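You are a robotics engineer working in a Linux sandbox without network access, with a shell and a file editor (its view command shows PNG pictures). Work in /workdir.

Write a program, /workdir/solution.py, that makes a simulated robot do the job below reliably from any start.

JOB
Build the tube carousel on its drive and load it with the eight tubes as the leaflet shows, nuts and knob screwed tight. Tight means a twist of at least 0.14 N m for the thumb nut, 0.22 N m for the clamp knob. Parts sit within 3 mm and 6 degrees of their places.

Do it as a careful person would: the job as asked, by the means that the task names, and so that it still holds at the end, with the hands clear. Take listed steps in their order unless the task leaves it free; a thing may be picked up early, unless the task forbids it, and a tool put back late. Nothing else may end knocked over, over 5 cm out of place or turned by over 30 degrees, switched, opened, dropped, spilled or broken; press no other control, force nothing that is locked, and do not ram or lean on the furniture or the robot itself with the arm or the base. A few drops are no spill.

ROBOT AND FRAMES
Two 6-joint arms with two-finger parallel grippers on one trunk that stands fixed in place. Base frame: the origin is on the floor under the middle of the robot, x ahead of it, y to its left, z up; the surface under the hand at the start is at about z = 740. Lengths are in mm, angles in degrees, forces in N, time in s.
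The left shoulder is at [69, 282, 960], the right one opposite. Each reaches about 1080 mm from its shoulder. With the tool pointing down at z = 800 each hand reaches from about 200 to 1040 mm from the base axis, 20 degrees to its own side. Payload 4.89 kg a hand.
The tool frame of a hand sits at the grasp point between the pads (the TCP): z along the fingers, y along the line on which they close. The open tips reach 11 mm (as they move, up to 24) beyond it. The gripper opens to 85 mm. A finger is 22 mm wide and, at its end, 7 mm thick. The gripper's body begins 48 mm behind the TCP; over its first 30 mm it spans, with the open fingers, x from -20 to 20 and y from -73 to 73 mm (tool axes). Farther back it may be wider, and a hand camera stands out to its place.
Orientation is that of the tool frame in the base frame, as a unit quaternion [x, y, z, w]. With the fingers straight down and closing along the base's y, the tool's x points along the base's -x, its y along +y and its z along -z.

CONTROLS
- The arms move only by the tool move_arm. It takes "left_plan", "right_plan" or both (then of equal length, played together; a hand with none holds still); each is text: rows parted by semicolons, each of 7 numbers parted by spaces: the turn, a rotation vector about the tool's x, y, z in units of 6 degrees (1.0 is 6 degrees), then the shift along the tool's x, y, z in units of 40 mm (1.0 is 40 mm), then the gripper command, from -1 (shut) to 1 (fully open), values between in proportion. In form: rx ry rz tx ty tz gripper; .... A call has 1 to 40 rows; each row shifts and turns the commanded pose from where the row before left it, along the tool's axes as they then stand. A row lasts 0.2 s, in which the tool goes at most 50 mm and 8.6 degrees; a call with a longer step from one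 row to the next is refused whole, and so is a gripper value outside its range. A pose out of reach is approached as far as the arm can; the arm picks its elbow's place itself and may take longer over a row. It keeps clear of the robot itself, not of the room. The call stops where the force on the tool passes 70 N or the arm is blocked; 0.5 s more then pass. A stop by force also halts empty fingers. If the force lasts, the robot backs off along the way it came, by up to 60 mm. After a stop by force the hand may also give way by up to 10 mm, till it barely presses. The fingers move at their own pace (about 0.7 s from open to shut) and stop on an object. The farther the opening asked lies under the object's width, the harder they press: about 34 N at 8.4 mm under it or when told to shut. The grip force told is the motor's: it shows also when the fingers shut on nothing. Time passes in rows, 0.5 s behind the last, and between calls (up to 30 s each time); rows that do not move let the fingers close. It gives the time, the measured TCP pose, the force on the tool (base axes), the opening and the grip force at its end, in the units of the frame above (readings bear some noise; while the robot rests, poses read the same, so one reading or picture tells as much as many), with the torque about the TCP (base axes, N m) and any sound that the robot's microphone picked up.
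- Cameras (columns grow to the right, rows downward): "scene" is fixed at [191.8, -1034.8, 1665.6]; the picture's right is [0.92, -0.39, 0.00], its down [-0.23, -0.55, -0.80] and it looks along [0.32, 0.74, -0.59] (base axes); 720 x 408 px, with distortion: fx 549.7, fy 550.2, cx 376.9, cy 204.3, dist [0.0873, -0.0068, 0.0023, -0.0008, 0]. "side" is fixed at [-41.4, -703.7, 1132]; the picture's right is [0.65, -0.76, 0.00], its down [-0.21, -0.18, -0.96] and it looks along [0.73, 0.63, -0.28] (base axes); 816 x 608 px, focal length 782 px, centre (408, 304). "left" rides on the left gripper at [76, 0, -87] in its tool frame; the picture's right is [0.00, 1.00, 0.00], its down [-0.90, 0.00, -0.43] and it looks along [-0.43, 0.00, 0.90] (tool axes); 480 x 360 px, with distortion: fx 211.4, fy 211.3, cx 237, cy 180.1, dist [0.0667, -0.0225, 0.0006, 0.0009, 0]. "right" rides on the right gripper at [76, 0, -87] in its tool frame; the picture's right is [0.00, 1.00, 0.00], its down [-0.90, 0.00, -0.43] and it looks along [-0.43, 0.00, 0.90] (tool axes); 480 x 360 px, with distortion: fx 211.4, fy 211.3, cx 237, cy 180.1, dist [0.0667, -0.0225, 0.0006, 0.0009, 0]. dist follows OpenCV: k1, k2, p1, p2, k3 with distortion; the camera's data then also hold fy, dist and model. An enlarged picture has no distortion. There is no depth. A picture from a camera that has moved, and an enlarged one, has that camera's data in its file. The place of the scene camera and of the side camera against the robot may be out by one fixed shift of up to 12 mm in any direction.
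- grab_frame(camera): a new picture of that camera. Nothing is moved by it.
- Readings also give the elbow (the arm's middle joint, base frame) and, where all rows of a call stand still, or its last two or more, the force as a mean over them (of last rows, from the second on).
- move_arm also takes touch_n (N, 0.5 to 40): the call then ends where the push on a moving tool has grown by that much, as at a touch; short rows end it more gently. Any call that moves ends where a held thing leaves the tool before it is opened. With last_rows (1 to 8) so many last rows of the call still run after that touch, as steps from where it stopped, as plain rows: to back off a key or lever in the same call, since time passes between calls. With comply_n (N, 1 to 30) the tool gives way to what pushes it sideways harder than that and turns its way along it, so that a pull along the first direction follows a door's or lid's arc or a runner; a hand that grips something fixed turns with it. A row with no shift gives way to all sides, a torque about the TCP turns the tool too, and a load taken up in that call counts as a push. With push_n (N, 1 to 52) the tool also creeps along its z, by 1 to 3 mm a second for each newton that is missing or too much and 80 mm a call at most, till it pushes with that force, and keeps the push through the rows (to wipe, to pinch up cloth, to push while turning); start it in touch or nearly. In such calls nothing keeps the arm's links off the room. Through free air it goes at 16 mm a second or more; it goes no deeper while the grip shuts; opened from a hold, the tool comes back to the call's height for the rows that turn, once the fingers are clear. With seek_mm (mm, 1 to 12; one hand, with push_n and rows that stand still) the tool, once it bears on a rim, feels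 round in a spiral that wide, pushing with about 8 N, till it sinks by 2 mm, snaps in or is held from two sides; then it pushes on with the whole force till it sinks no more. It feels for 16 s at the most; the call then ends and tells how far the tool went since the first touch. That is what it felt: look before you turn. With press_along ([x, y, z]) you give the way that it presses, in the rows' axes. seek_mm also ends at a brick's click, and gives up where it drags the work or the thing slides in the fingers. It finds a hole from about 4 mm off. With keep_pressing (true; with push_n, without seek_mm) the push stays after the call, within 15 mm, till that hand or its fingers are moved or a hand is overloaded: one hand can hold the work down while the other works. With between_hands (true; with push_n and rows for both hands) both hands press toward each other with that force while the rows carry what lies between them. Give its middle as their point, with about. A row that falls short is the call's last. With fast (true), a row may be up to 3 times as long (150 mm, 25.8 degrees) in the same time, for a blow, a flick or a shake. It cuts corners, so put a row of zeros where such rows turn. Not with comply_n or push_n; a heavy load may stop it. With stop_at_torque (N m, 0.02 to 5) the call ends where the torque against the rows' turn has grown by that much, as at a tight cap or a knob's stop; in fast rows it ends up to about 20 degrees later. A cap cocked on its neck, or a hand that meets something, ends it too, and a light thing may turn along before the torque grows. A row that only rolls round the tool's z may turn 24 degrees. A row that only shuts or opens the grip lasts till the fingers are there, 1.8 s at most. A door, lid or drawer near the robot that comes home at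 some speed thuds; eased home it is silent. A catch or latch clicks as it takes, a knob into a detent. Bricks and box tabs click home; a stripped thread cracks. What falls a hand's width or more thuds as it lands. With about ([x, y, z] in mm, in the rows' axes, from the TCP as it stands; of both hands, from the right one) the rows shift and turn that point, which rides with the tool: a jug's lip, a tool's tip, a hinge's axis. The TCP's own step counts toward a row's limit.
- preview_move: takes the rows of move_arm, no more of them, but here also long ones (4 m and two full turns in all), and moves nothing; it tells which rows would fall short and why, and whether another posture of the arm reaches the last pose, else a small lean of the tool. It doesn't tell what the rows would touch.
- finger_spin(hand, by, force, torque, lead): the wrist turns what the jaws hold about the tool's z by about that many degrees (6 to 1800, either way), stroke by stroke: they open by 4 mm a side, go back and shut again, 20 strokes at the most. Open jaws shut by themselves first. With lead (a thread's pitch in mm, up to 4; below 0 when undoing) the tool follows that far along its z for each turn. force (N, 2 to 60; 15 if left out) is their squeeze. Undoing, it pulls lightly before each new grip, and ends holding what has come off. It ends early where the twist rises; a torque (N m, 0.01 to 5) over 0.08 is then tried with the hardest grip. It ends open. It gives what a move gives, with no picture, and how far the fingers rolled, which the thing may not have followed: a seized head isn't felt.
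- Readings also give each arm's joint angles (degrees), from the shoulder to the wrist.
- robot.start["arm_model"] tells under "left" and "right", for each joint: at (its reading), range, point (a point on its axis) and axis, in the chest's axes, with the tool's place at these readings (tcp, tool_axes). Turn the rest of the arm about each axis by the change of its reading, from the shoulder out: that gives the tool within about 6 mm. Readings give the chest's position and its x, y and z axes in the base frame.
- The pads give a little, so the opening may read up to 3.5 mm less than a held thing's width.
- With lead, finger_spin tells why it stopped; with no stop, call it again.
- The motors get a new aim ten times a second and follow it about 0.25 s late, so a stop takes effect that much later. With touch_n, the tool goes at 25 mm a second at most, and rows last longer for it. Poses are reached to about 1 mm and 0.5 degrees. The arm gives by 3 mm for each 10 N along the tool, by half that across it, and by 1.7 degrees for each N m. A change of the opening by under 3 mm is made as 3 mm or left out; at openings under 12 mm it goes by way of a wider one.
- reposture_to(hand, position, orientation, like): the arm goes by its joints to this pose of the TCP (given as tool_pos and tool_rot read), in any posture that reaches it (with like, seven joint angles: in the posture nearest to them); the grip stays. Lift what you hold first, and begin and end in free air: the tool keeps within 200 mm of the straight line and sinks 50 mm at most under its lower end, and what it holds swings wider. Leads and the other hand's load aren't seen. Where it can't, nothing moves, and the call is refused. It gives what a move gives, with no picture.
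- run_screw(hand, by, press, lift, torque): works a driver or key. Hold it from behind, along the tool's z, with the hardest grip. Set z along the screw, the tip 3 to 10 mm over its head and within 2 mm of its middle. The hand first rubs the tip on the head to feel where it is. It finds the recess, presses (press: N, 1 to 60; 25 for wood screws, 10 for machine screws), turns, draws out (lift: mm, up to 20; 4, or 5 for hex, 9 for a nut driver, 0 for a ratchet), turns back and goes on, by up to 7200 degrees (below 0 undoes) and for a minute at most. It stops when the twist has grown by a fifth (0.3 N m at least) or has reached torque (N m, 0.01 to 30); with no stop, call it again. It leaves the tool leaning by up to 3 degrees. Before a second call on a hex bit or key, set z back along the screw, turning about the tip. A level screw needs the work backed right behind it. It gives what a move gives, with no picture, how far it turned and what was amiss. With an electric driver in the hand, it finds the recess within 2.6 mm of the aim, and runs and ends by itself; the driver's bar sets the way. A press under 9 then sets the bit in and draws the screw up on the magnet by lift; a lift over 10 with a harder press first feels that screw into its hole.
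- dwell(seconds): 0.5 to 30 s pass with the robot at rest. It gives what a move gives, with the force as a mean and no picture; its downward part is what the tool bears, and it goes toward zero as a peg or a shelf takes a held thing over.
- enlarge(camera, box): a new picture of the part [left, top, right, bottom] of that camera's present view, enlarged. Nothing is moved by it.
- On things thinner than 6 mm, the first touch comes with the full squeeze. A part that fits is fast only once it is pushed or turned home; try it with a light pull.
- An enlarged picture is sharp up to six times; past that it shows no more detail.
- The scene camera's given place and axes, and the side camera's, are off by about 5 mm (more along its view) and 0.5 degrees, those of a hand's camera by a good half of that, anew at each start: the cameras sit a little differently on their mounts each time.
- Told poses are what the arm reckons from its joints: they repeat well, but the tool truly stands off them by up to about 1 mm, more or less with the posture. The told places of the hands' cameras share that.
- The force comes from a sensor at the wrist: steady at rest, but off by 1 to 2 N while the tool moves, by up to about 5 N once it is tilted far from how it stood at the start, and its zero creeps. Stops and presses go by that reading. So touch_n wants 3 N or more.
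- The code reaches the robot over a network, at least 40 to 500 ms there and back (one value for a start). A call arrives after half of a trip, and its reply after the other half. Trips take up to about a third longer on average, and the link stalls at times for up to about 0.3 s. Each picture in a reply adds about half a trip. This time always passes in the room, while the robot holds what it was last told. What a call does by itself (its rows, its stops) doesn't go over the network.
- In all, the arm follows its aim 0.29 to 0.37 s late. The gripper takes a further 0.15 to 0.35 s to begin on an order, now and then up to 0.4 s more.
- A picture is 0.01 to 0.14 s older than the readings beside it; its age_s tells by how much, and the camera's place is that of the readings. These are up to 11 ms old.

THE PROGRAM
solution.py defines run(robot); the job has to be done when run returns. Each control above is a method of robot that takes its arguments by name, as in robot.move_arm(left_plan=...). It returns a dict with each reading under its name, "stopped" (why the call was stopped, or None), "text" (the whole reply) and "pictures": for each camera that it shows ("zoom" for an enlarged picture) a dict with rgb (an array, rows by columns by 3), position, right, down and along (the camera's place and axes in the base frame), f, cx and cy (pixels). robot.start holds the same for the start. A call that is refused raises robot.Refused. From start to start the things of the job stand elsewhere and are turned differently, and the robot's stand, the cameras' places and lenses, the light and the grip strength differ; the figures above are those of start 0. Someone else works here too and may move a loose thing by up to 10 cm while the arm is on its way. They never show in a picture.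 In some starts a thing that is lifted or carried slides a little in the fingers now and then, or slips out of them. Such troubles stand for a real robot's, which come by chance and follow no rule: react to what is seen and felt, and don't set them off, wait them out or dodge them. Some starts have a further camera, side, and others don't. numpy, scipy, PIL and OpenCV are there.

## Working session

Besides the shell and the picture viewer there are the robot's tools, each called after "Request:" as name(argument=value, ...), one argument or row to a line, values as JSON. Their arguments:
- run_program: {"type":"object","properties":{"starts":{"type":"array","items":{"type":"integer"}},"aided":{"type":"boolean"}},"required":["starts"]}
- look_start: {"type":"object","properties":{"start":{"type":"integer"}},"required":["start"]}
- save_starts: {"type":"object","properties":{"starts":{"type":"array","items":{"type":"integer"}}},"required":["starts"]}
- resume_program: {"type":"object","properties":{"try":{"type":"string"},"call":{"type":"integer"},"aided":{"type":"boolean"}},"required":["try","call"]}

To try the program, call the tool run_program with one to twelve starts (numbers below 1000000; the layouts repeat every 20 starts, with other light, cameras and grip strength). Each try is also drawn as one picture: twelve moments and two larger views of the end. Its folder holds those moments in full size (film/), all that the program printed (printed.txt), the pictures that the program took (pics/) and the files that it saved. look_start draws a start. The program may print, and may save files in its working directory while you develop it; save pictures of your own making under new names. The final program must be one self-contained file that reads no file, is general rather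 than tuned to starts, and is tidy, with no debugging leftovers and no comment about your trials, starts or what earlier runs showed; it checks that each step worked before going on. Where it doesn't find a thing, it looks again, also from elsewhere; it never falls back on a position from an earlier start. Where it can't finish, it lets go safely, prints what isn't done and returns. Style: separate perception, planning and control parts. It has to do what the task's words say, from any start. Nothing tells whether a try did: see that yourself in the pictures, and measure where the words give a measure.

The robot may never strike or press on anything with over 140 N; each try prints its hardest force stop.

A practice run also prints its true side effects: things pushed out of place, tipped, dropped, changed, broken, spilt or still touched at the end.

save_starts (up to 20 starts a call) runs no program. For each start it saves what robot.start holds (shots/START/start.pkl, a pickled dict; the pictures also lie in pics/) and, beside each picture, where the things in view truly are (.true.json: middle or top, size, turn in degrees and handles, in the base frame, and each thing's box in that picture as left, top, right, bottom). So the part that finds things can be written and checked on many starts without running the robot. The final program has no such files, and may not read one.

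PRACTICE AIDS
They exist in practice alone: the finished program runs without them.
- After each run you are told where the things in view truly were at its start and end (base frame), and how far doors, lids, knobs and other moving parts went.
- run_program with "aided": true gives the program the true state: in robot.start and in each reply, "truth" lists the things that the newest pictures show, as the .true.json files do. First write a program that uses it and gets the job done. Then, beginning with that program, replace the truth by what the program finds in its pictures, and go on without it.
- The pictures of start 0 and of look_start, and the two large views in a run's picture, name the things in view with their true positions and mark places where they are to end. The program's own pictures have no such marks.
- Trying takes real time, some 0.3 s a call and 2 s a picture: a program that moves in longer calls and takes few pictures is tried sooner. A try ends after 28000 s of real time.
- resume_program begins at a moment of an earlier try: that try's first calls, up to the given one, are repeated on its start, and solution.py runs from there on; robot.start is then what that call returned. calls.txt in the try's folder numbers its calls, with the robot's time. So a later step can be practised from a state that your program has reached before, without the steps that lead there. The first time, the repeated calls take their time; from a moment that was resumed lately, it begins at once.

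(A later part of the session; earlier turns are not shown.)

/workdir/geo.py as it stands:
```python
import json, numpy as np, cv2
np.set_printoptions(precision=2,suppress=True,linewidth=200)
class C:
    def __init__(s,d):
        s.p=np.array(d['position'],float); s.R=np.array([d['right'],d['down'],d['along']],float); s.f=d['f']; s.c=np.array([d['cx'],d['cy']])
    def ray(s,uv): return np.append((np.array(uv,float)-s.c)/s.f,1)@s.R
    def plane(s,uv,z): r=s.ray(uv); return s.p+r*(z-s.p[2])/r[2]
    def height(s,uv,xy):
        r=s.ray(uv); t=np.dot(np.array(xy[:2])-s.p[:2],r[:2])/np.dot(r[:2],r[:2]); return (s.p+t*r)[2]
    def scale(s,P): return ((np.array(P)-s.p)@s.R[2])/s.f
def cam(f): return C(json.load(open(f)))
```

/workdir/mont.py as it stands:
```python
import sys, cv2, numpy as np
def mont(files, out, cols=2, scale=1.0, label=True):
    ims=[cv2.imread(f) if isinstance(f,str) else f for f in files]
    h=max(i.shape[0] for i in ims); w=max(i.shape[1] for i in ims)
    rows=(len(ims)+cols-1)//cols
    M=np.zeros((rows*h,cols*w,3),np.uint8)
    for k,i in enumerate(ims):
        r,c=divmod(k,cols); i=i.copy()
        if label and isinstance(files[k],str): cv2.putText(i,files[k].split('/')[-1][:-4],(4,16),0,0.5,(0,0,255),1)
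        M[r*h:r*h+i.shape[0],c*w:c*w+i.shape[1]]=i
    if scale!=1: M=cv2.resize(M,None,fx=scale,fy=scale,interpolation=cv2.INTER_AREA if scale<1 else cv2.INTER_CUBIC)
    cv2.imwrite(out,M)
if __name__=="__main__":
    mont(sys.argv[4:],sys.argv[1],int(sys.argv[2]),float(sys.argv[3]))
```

Request:
run_program(
  starts=[8,1],
)

```text
start 8: the program ran to its end; ended at 12 s after 21 calls; force stops 0; side effects: none; picture: runs/004_start8/film.png
truly, at the start (base frame, mm): thrust ring middle [457.0, -117.0, 746.0], turned 56.0 degrees; lower disc middle [636.0, 206.0, 772.0], turned -90.0 degrees; upper disc middle [699.0, -195.0, 751.0], turned -83.0 degrees; spacer middle [649.0, 388.0, 760.0], turned 31.0 degrees; spacer middle [555.0, 368.0, 760.0], turned 26.0 degrees; spacer middle [447.0, 300.0, 760.0], turned 29.0 degrees; spacer middle [974.0, 71.0, 760.0], turned -56.0 degrees; cream-capped saline tube middle [805.0, 300.0, 794.0], turned -90.0 degrees; cream-capped saline tube middle [853.0, 250.0, 794.0], turned -90.0 degrees; blue-capped broth tube middle [805.0, 200.0, 794.0], turned -90.0 degrees; blue-capped broth tube middle [853.0, 150.0, 794.0], turned -90.0 degrees; blue-capped broth tube middle [805.0, 250.0, 794.0], turned -90.0 degrees; blue-capped broth tube middle [853.0, 300.0, 794.0], turned -90.0 degrees; cream-capped saline tube middle [853.0, 200.0, 794.0], turned -90.0 degrees; cream-capped saline tube middle [805.0, 150.0, 794.0], turned -90.0 degrees; thumb nut middle [486.0, 0.0, 747.0], turned -141.0 degrees
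truly, at the end (base frame, mm): thrust ring middle [457.0, -117.0, 746.0], turned 56.0 degrees; lower disc middle [636.0, 206.0, 772.0], turned -90.0 degrees; upper disc middle [699.0, -195.0, 751.0], turned -83.0 degrees; spacer middle [649.0, 388.0, 760.0], turned 31.0 degrees; spacer middle [555.0, 368.0, 760.0], turned 26.0 degrees; spacer middle [447.0, 300.0, 760.0], turned 29.0 degrees; spacer middle [974.0, 71.0, 760.0], turned -56.0 degrees; cream-capped saline tube middle [805.0, 300.0, 794.0], turned -90.0 degrees; cream-capped saline tube middle [853.0, 250.0, 794.0], turned -90.0 degrees; blue-capped broth tube middle [805.0, 200.0, 794.0], turned -90.0 degrees; blue-capped broth tube middle [853.0, 150.0, 794.0], turned -90.0 degrees; blue-capped broth tube middle [805.0, 250.0, 794.0], turned -90.0 degrees; blue-capped broth tube middle [853.0, 300.0, 794.0], turned -90.0 degrees; cream-capped saline tube middle [853.0, 200.0, 794.0], turned -90.0 degrees; cream-capped saline tube middle [805.0, 150.0, 794.0], turned -90.0 degrees; thumb nut middle [486.0, 0.0, 747.0], turned -141.0 degrees

start 1: the program ran to its end; ended at 17 s after 21 calls; force stops 0; side effects: none; picture: runs/004_start1/film.png
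truly, at the start (base frame, mm): thrust ring middle [425.0, 25.0, 746.0], turned -40.0 degrees; lower disc middle [660.0, 285.0, 772.0], turned -101.0 degrees; upper disc middle [697.0, -173.0, 751.0], turned -91.0 degrees; spacer middle [514.0, -19.0, 760.0], turned 47.0 degrees; spacer middle [995.0, 331.0, 760.0], turned -46.0 degrees; spacer middle [594.0, 422.0, 760.0], turned 50.0 degrees; spacer middle [702.0, 555.0, 760.0], turned -98.0 degrees; cream-capped saline tube middle [805.0, 350.0, 794.0], turned -90.0 degrees; cream-capped saline tube middle [853.0, 300.0, 794.0], turned -90.0 degrees; blue-capped broth tube middle [805.0, 250.0, 794.0], turned -90.0 degrees; blue-capped broth tube middle [853.0, 200.0, 794.0], turned -90.0 degrees; blue-capped broth tube middle [805.0, 300.0, 794.0], turned -90.0 degrees; blue-capped broth tube middle [853.0, 350.0, 794.0], turned -90.0 degrees; cream-capped saline tube middle [853.0, 250.0, 794.0], turned -90.0 degrees; cream-capped saline tube middle [805.0, 200.0, 794.0], turned -90.0 degrees; thumb nut middle [561.0, -45.0, 747.0], turned 22.0 degrees
truly, at the end (base frame, mm): thrust ring middle [425.0, 25.0, 746.0], turned -40.0 degrees; lower disc middle [660.0, 285.0, 772.0], turned -101.0 degrees; upper disc middle [697.0, -173.0, 751.0], turned -91.0 degrees; spacer middle [514.0, -19.0, 760.0], turned 47.0 degrees; spacer middle [995.0, 331.0, 760.0], turned -46.0 degrees; spacer middle [594.0, 422.0, 760.0], turned 50.0 degrees; spacer middle [702.0, 555.0, 760.0], turned -98.0 degrees; cream-capped saline tube middle [805.0, 350.0, 794.0], turned -90.0 degrees; cream-capped saline tube middle [853.0, 300.0, 794.0], turned -90.0 degrees; blue-capped broth tube middle [805.0, 250.0, 794.0], turned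 -90.0 degrees; blue-capped broth tube middle [853.0, 200.0, 794.0], turned -90.0 degrees; blue-capped broth tube middle [805.0, 300.0, 794.0], turned -90.0 degrees; blue-capped broth tube middle [853.0, 350.0, 794.0], turned -90.0 degrees; cream-capped saline tube middle [853.0, 250.0, 794.0], turned -90.0 degrees; cream-capped saline tube middle [805.0, 200.0, 794.0], turned -90.0 degrees; thumb nut middle [561.0, -45.0, 747.0], turned 22.0 degrees
```

```bash
cd /workdir; ls runs
```

```text
002_start0
003_start0
004_start1
004_start8
```

```bash
cd /workdir; R=runs/004_start8; python3 mont.py view/a.png 3 1 $R/pics/{002,010,014,018,019,020}_zoom.png; cat $R/printed.txt
```

```text
[ WARN:0@0.022] global loadsave.cpp:275 findDecoder imread_('runs/004_start8/pics/010_zoom.png'): can't open/read file: check file path/integrity
[ WARN:0@0.022] global loadsave.cpp:275 findDecoder imread_('runs/004_start8/pics/014_zoom.png'): can't open/read file: check file path/integrity
[ WARN:0@0.022] global loadsave.cpp:275 findDecoder imread_('runs/004_start8/pics/018_zoom.png'): can't open/read file: check file path/integrity
Traceback (most recent call last):
  File "/workdir/mont.py", line 14, in <module>
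    mont(sys.argv[4:],sys.argv[1],int(sys.argv[2]),float(sys.argv[3]))
    ~~~~^^^^^^^^^^^^^^^^^^^^^^^^^^^^^^^^^^^^^^^^^^^^^^^^^^^^^^^^^^^^^^
  File "/workdir/mont.py", line 4, in mont
    h=max(i.shape[0] for i in ims); w=max(i.shape[1] for i in ims)
  File "/workdir/mont.py", line 4, in <genexpr>
    h=max(i.shape[0] for i in ims); w=max(i.shape[1] for i in ims)
          ^^^^^^^
AttributeError: 'NoneType' object has no attribute 'shape'
```

View /workdir/view/a.png

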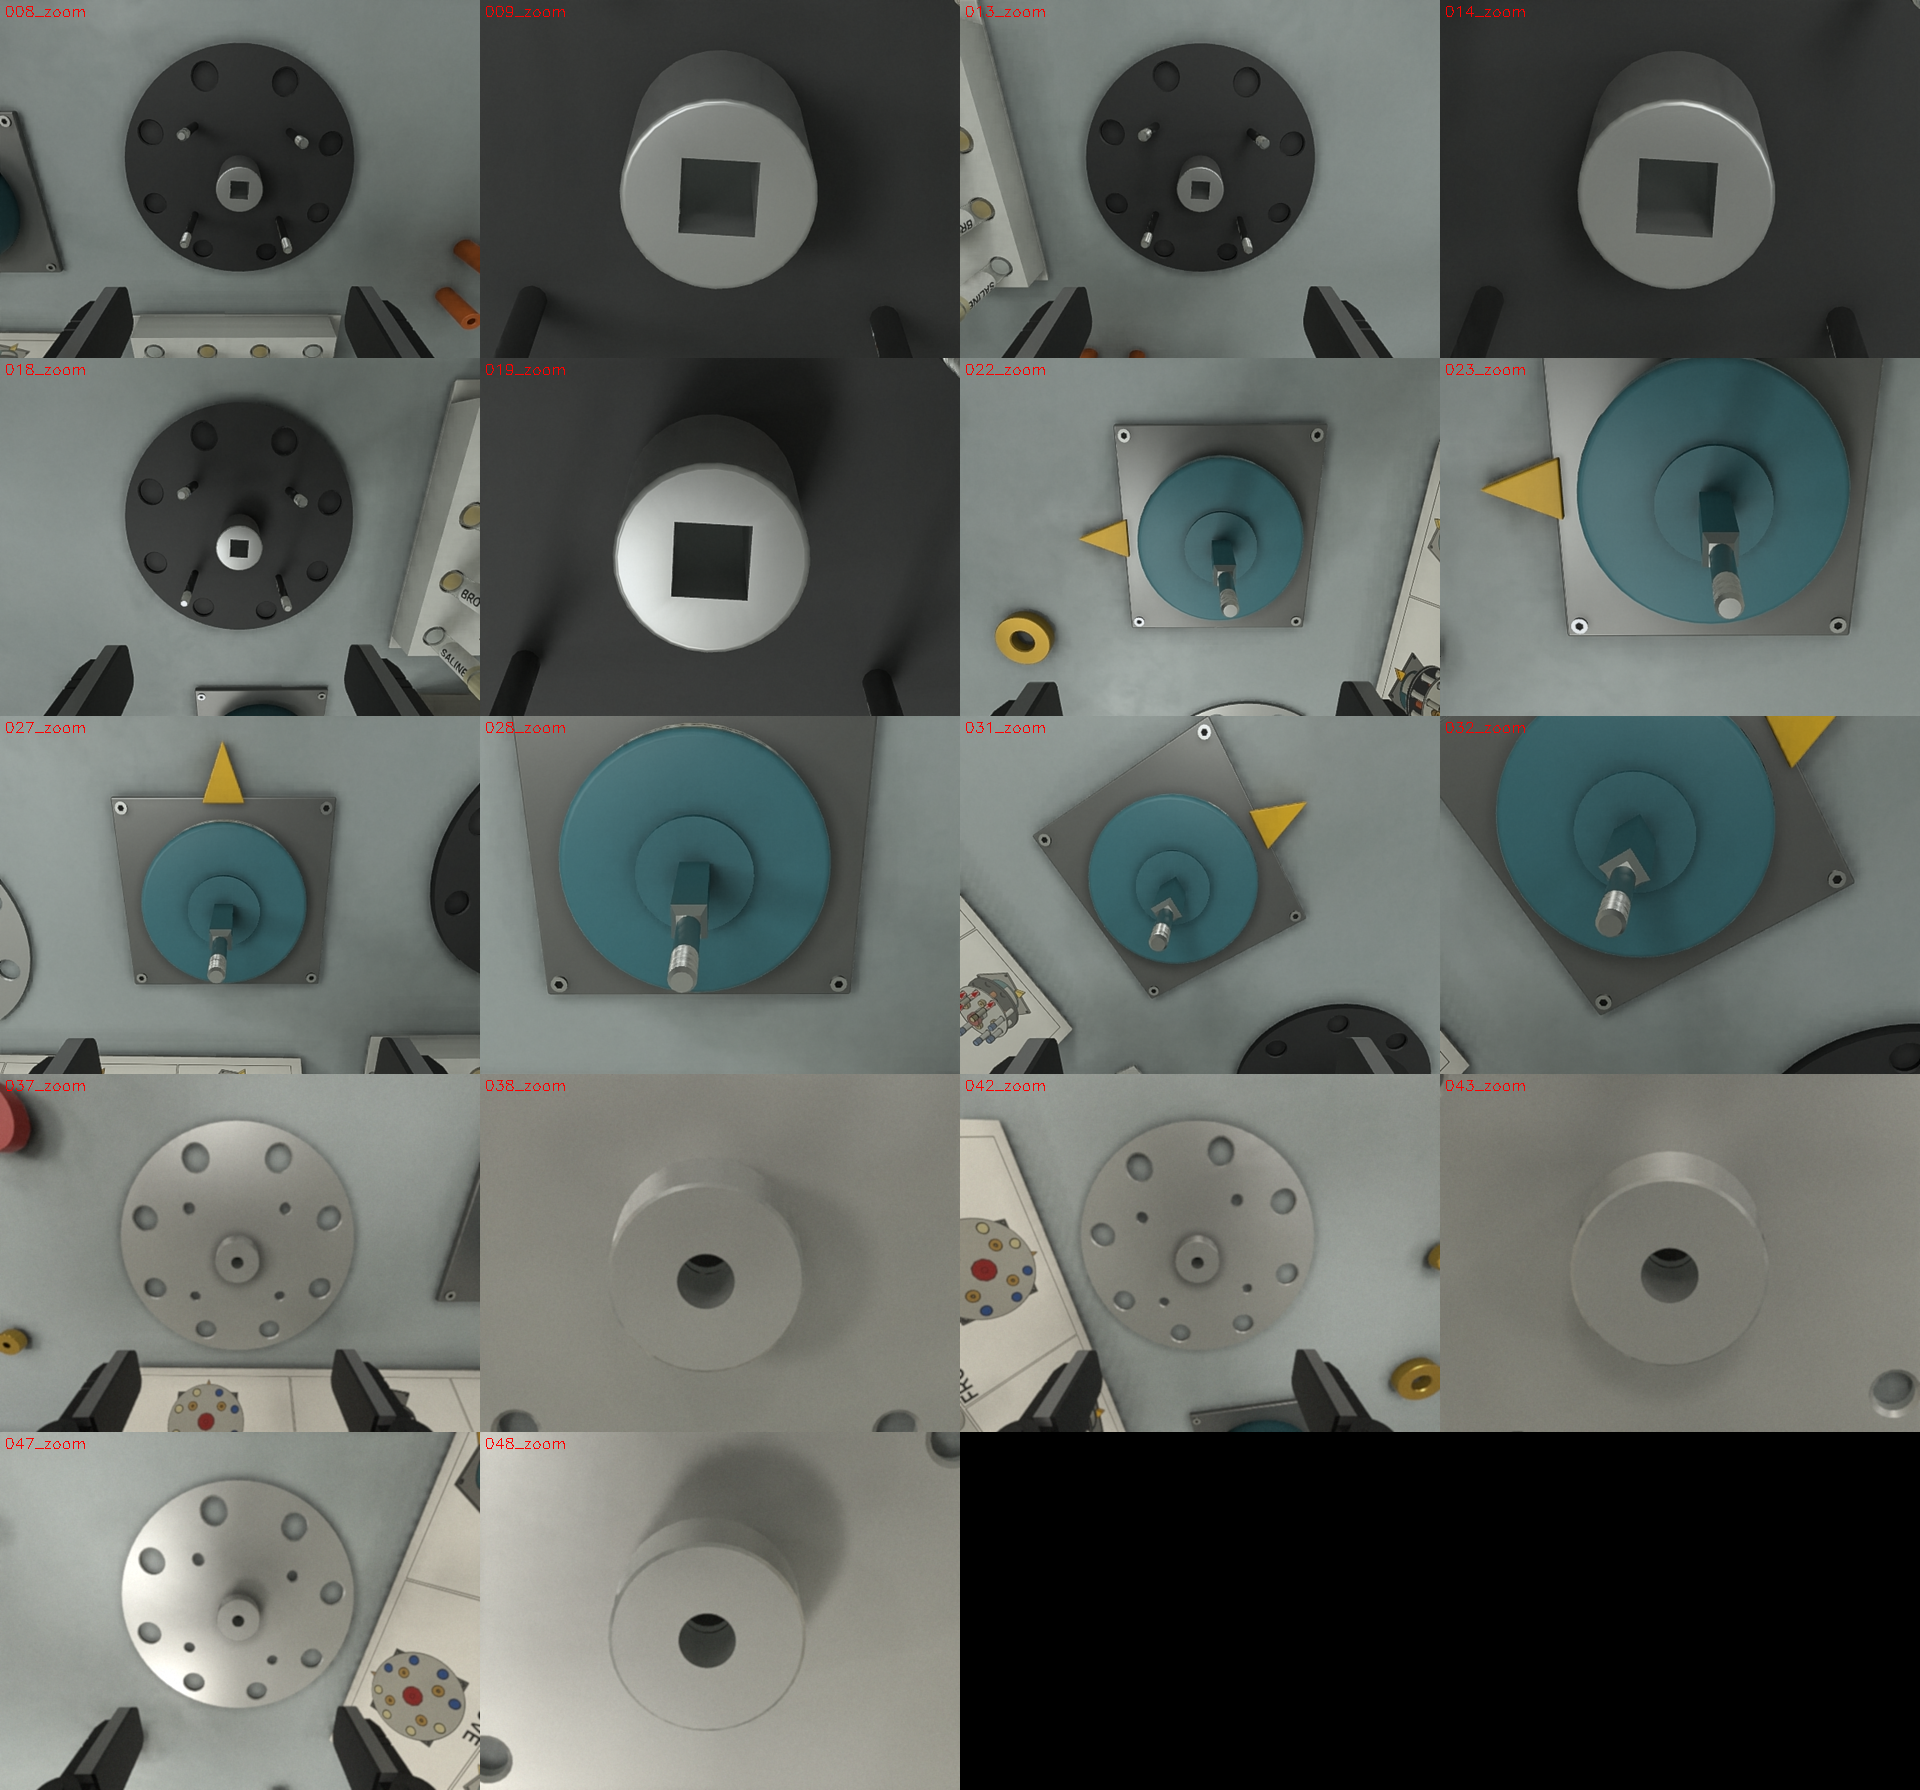

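```bash
cd /workdir; rm view/a.png; python3 -c "
import pickle
from mont import mont
L=pickle.load(open('runs/004_start8/log.pkl','rb'))
ims=[x[3]['rgb'][:,:,::-1].copy() for x in L]
print([ (x[0],round(x[3]['f']),x[3]['cx'],x[3]['cy']) for x in L])
mont([ims[i] for i in (0,6,9,12,13,14)],'view/a.png',3,1)
"
```

```text
[('full', 218, 239.5, 179.4), ('a', 384, 416.5, 291.3), ('b', 384, 55.7, 291.4), ('full', 218, 239.5, 179.4), ('a', 384, 416.5, 291.3), ('b', 384, 55.7, 291.4), ('full', 218, 239.5, 179.4), ('a', 384, 416.5, 291.3), ('b', 384, 55.7, 291.4), ('full', 218, 239.5, 179.4), ('a', 384, 416.5, 291.3), ('b', 384, 55.7, 291.4), ('full', 218, 239.5, 179.4), ('a', 384, 416.5, 291.3), ('b', 384, 55.7, 291.4), ('scene', 627, 350.7, 178.1)]
```

View /workdir/view/a.png

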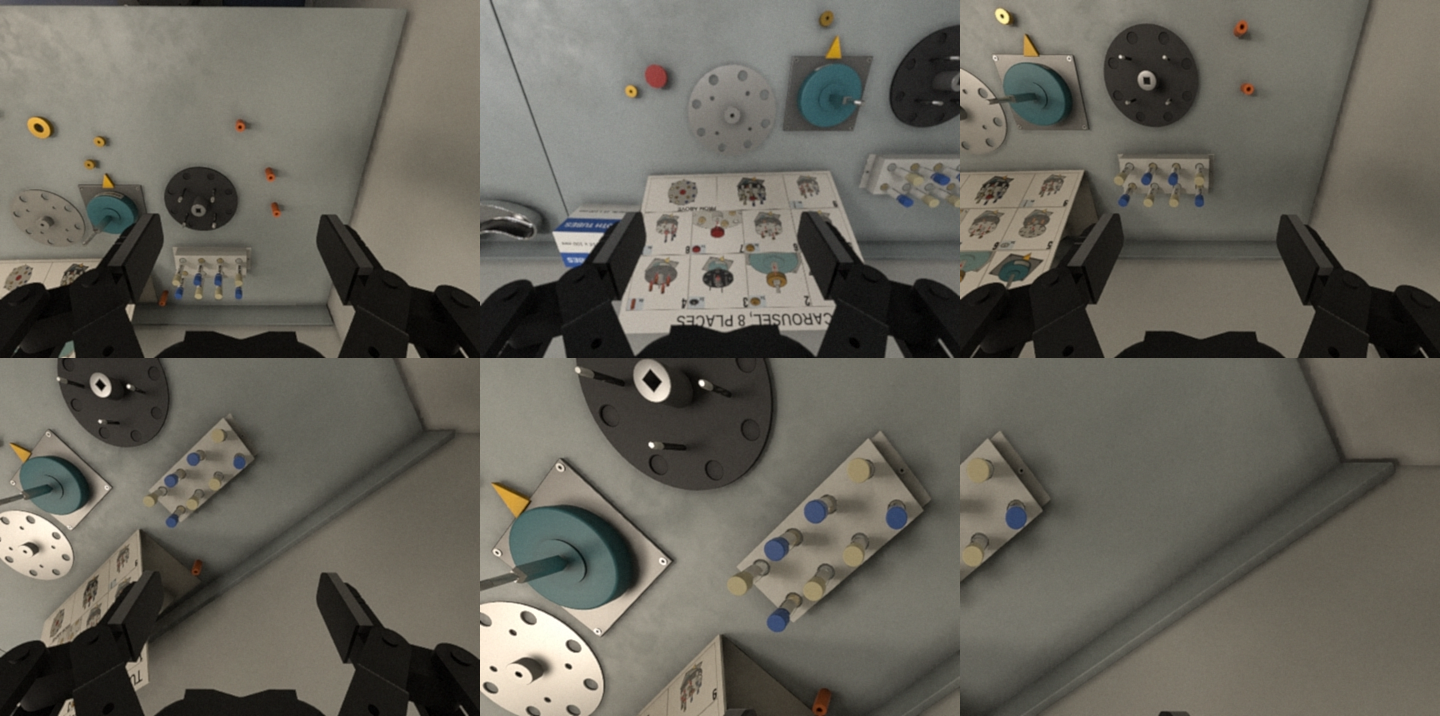

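```bash
cd /workdir; cat > t_col.py <<'EOF'
import pickle, json, numpy as np, cv2, matplotlib
EOF
python3 -c "import matplotlib" 2>&1 | tail -1; cat > t_col.py <<'EOF'
import pickle, json, numpy as np, cv2, collections
np.set_printoptions(precision=2,suppress=True,linewidth=200)
R=collections.defaultdict(list); tabs=[]
for s in range(20):
    d=pickle.load(open(f'shots/{s}/start.pkl','rb'))
    for h in ('left','right'):
        p=d['pictures'][h]; im=p['rgb'].astype('f4')
        tab=np.median(im[20:200,120:360].reshape(-1,3),0); tabs.append(tab)
        n=im/tab*tab.mean()/255
        hsv=cv2.cvtColor(n.astype('f4'),cv2.COLOR_RGB2HSV)
        for t in json.load(open(f'shots/{s}/pics/000_{h}.true.json'))['things']:
            if 'box' not in t or 'disc' in t['name']: continue
            l,u,r,b=t['box']
            if l<0 or u<0 or r>479 or b>300: continue
            x=hsv[u:b+1,l:r+1].reshape(-1,3)
            if 'cream' in t['name']: x=x[(x[:,2]>tab.mean()/255*0.8)&(x[:,0]<100)]
            if len(x)<10: continue
            k=x[np.argsort(-x[:,1]*x[:,2])[:max(3,len(x)//6)]]
            m=np.median(k,0); m[2]/=tab.mean()/255
            R[t['name']].append(m)
print(np.percentile(np.array(tabs),[0,5,50,95,100],axis=0))
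for n,v in R.items(): print(n,len(v)); print(np.percentile(np.array(v),[0,5,50,95,100],axis=0).T)
EOF
python3 t_col.py
```

```text
ModuleNotFoundError: No module named 'matplotlib'
[[112.   113.   102.  ]
 [115.   119.95 115.95]
 [142.5  147.5  144.  ]
 [183.55 184.5  179.6 ]
 [223.   225.   219.  ]]
spacer 114
[[ 16.98  17.77  19.49  20.48 222.29]
 [  0.24   0.57   0.71   0.75   0.77]
 [  0.71   0.87   1.13   1.42   1.61]]
cream-capped saline tube 131
[[16.18 25.36 40.96 43.12 45.02]
 [ 0.06  0.09  0.23  0.26  0.69]
 [ 0.89  0.96  1.21  1.39  1.47]]
blue-capped broth tube 128
[[ 28.86  44.16 221.55 222.4  222.87]
 [  0.09   0.28   0.56   0.6    0.61]
 [  0.64   0.82   0.91   1.02   1.1 ]]
thumb nut 25
[[37.39 37.78 39.38 46.31 52.48]
 [ 0.32  0.35  0.61  0.65  0.65]
 [ 0.77  0.8   1.03  1.97  2.09]]
thrust ring 28
[[38.41 38.53 39.31 46.18 57.43]
 [ 0.42  0.55  0.66  0.7   0.7 ]
 [ 0.83  0.85  1.04  1.71  1.81]]
```

```bash
cd /workdir; mkdir -p src
cat > src/00_geometry.py <<'EOF'
import numpy as np
import cv2
from scipy.spatial.transform import Rotation

X, Y, Z = np.eye(3)


def unit(v):
    v = np.asarray(v, float)
    return v / np.maximum(np.linalg.norm(v, axis=-1, keepdims=True), 1e-9)


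def turn(axis, degrees):
    return Rotation.from_rotvec(np.radians(degrees) * np.asarray(axis, float)).as_matrix()


def heading(degrees):
    a = np.radians(degrees)
    return np.stack([np.cos(a), np.sin(a), np.zeros_like(a)], -1)


def bearing(v):
    return float(np.degrees(np.arctan2(v[1], v[0])))


def wrap(degrees, period=360.0):
    return (degrees + period / 2) % period - period / 2


def angle_between(a, b):
    return float(np.degrees(np.arccos(np.clip(unit(a) @ unit(b), -1, 1))))


def flat_distance(a, b):
    return float(np.hypot(a[0] - b[0], a[1] - b[1]))


def at_height(p, z):
    return np.array([p[0], p[1], z], float)


class Pose:
    """A rigid frame: origin p (mm) and axes R (columns)."""

    def __init__(self, p=(0, 0, 0), R=None):
        self.p = np.array(p, float)
        self.R = np.eye(3) if R is None else np.array(R, float)

    def __matmul__(self, other):
        return Pose(self.p + self.R @ other.p, self.R @ other.R)

    def inverse(self):
        return Pose(-self.R.T @ self.p, self.R.T)

    def apply(self, points):
        return np.asarray(points, float) @ self.R.T + self.p

    def local(self, points):
        return (np.asarray(points, float) - self.p) @ self.R

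    def shifted(self, by):
        return Pose(self.p + by, self.R)

    def nudged(self, step):
        """Shifted by step[:3] (mm) and turned by step[3:] (degrees) in its own axes."""
        return self @ Pose(step[:3], Rotation.from_rotvec(np.radians(step[3:6])).as_matrix())

    def turn_to(self, other):
        return Rotation.from_matrix(self.R.T @ other.R).as_rotvec(degrees=True)

    def toward(self, other, share):
        return Pose(self.p + share * (other.p - self.p), self.R @ turn(self.turn_to(other), share))

    @property
    def yaw(self):
        return bearing(self.R[:, 0])


def upright(x, y, z, yaw=0.0):
    return Pose((x, y, z), turn(Z, yaw))


def pointing_down(yaw=0.0):
    """Tool axes with the fingers down; at yaw 0 the camera is on the robot's side and looks ahead."""
    return turn(Z, yaw) @ np.diag([-1.0, 1.0, -1.0])
EOF
cat > explib2.py <<'EOF'
import pickle, time
MOUNT=Pose([76.2,0,-86.6],np.array([[0,1,0],[-0.9026,0,-0.4305],[-0.4305,0,0.9026]]).T)
class B:
    def __init__(s,robot): s.r=robot; s.last=robot.start; s.log=[]; s.g={'left':1,'right':1}
    def pose(s,h): return Pose(s.last[h+'_tool_pos'], Rotation.from_quat(s.last[h+'_tool_rot']).as_matrix())
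    def go(s,h,T,g=None,step=40,**kw):
        if g is not None: s.g[h]=g
        P=s.pose(h); rv=P.turn_to(T)
        n=int(max(1,np.ceil(np.linalg.norm(T.p-P.p)/step),np.ceil(np.linalg.norm(rv)/8)))
        rows=[' '.join('%.5f'%v for v in [*(rv/n/6),*(P.toward(T,i/n).R.T@(T.p-P.p)/n/40),s.g[h]]) for i in range(n)]
        s.last=s.r.move_arm(**{h+'_plan':';'.join(rows)},**kw)
        if s.last['stopped']: print('STOP',h,s.last['stopped'])
        return s.last
    def zoom(s,h,P,mag,tag):
        q=(s.pose(h)@MOUNT).local(P)
        u=237+211.4*q[0]/q[2]; v=180+211.4*q[1]/q[2]
        w=240/mag; hh=180/mag
        u=np.clip(u,w,480-w); v=np.clip(v,hh,360-hh)
        r=s.r.enlarge(camera=h,box=[int(u-w),int(v-hh),int(u+w),int(v+hh)])
        s.log.append((tag,h,{k:v for k,v in s.last.items() if k not in('pictures',)},dict(r['pictures']['zoom'])))
    def save(s): pickle.dump(s.log,open('log.pkl','wb'))
EOF
python3 -c "
from geo import *
c=cam('shots/0/pics/000_right.json')
for n,uv,z in [('nut',(352,75),750),('nut',(183,102),750),('nut',(90,227),750),('knob',(89,156),760)]: print(n,c.plane(uv,z))
"
cat > exp.py <<'EOF'
def lookpose(P,dist,yaw,tilt):
    # camera looks at P along its axis turned 5 degrees up
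    R=pointing_down(yaw)@turn(Y,tilt)
    C=Pose((0,0,0),R)@MOUNT
    d=C.R@unit([0,-0.12,1])
    return Pose(np.array(P)-dist*d-C.p,R)
def run(robot):
    b=B(robot); D=np.array([666,-11.5,748.])
    b.go('right',Pose([450,-400,1000],pointing_down()))
    for yaw,off in [(0,(0,0,182)),(110,(0,0,182)),(-110,(0,0,182)),(-50,(-50,50,260)),(30,(20,-50,260))]:
        b.go('left',Pose(D+off,pointing_down(yaw)))
        b.zoom('left',D,1.7,'drive')
        for sx in (-1,1):
            for sy in (-1,1): b.zoom('left',D+[64*sx,69*sy,0],6,'screw')
        b.zoom('left',D+[0,0,28],5,'boss')
        b.zoom('left',D+[0,0,110],4,'shaft')
    b.go('left',Pose([560,150,1000],pointing_down()))
    for tag,P,dist,mag,yaws in [('shaftside',D+[0,0,80],260,2.2,[0]),('lowerside',[642,231,775],280,1.6,[0,-40]),('spacerside',[712,436,760],240,6,[0]),('nutside',[440,-33,747],260,6,[-40]),('ringside',[506,-94,747],260,6,[-40])]:
        for yaw in yaws:
            b.go('left',lookpose(P,dist,yaw,-25))
            b.zoom('left',P,mag,tag)
            if tag=='lowerside':
                for k in range(4): b.zoom('left',np.array([642,231,795])+48*heading(41+90*k),6,'stud')
    for tag,P,h in [('nut',[440,-33,754],90),('ring',[506,-94,752],90),('spacer',[712,436,780],90),('tube',[805,250,844],80)]:
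        b.go('left',Pose([*b.pose('left').p[:2],960],pointing_down()))
        b.go('left',Pose([P[0],P[1],960],pointing_down()))
        for yaw in (0,70,-70):
            b.go('left',Pose(np.array(P)+[0,0,h],pointing_down(yaw)))
            b.zoom('left',P,6 if tag!='ring' else 4,tag)
            if tag=='tube': b.zoom('left',[829,225,790],1.3,'rack')
    b.go('left',Pose([500,350,1000],pointing_down()))
    P=[615,-425,760]
    for yaw in (0,70,-70):
        b.go('right',Pose(np.array(P)+[0,0,100],pointing_down(yaw)))
        b.zoom('right',P,3,'knob')
    b.go('right',lookpose(P,260,0,-30)); b.zoom('right',P,5,'knobside')
    b.save()
EOF
cat src/00_geometry.py explib2.py exp.py > solution.py
```

```text
nut [462.66  61.57 750.  ]
nut [ 504.88 -222.61  750.  ]
nut [ 774.96 -465.46  750.  ]
knob [ 600.33 -408.69  760.  ]
```

```bash
cd /workdir; sed -i 's/P=\[615,-425,760\]/P=[600,-408,760]/' exp.py; cat src/00_geometry.py explib2.py exp.py > solution.py
```

```text
(no output)
```

Request:
run_program(
  starts=[0],
)

```text
start 0: the program ran to its end; ended at 99 s after 106 calls; force stops 0; side effects: none; picture: runs/005_start0/film.png
truly, at the start (base frame, mm): thrust ring middle [506.0, -94.0, 746.0], turned -76.0 degrees; lower disc middle [642.0, 231.0, 772.0], turned -94.0 degrees; upper disc middle [693.0, -253.0, 751.0], turned -90.0 degrees; spacer middle [764.0, 434.0, 760.0], turned 144.0 degrees; spacer middle [946.0, 157.0, 760.0], turned 164.0 degrees; spacer middle [712.0, 436.0, 760.0], turned -96.0 degrees; spacer middle [931.0, 347.0, 760.0], turned -76.0 degrees; cream-capped saline tube middle [805.0, 300.0, 794.0], turned -90.0 degrees; cream-capped saline tube middle [853.0, 250.0, 794.0], turned -90.0 degrees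; blue-capped broth tube middle [805.0, 200.0, 794.0], turned -90.0 degrees; blue-capped broth tube middle [853.0, 150.0, 794.0], turned -90.0 degrees; blue-capped broth tube middle [805.0, 250.0, 794.0], turned -90.0 degrees; blue-capped broth tube middle [853.0, 300.0, 794.0], turned -90.0 degrees; cream-capped saline tube middle [853.0, 200.0, 794.0], turned -90.0 degrees; cream-capped saline tube middle [805.0, 150.0, 794.0], turned -90.0 degrees; thumb nut middle [440.0, -33.0, 747.0], turned 14.0 degrees
truly, at the end (base frame, mm): thrust ring middle [506.0, -94.0, 746.0], turned -76.0 degrees; lower disc middle [642.0, 231.0, 772.0], turned -94.0 degrees; upper disc middle [693.0, -253.0, 751.0], turned -90.0 degrees; spacer middle [764.0, 434.0, 760.0], turned 144.0 degrees; spacer middle [946.0, 157.0, 760.0], turned 164.0 degrees; spacer middle [712.0, 436.0, 760.0], turned -96.0 degrees; spacer middle [931.0, 347.0, 760.0], turned -76.0 degrees; cream-capped saline tube middle [805.0, 300.0, 794.0], turned -90.0 degrees; cream-capped saline tube middle [853.0, 250.0, 794.0], turned -90.0 degrees; blue-capped broth tube middle [805.0, 200.0, 794.0], turned -90.0 degrees; blue-capped broth tube middle [853.0, 150.0, 794.0], turned -90.0 degrees; blue-capped broth tube middle [805.0, 250.0, 794.0], turned -90.0 degrees; blue-capped broth tube middle [853.0, 300.0, 794.0], turned -90.0 degrees; cream-capped saline tube middle [853.0, 200.0, 794.0], turned -90.0 degrees; cream-capped saline tube middle [805.0, 150.0, 794.0], turned -90.0 degrees; thumb nut middle [440.0, -33.0, 747.0], turned 14.0 degrees
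```

```bash
cd /workdir; R=$(ls -d runs/* | tail -1); echo $R; cat $R/printed.txt; rm -f view/a.png; python3 -c "
import pickle
from mont import mont
L=pickle.load(open('$R/log.pkl','rb'))
ims=[x[3]['rgb'][:,:,::-1].copy() for x in L]
print([(i,x[0]) for i,x in enumerate(L)][33:])
idx=[1,5,6,8, 35,36,37,39, 46,47,48,49, 52,55,58,59, 64,67]
mont([ims[i] for i in idx if i<len(ims)],'view/a.png',4,1)
"
```

```text
runs/005_start0
[(33, 'boss'), (34, 'shaft'), (35, 'shaftside'), (36, 'lowerside'), (37, 'stud'), (38, 'stud'), (39, 'stud'), (40, 'stud'), (41, 'lowerside'), (42, 'stud'), (43, 'stud'), (44, 'stud'), (45, 'stud'), (46, 'spacerside'), (47, 'nutside'), (48, 'ringside'), (49, 'nut'), (50, 'nut'), (51, 'nut'), (52, 'ring'), (53, 'ring'), (54, 'ring'), (55, 'spacer'), (56, 'spacer'), (57, 'spacer'), (58, 'tube'), (59, 'rack'), (60, 'tube'), (61, 'rack'), (62, 'tube'), (63, 'rack'), (64, 'knob'), (65, 'knob'), (66, 'knob'), (67, 'knobside')]
```

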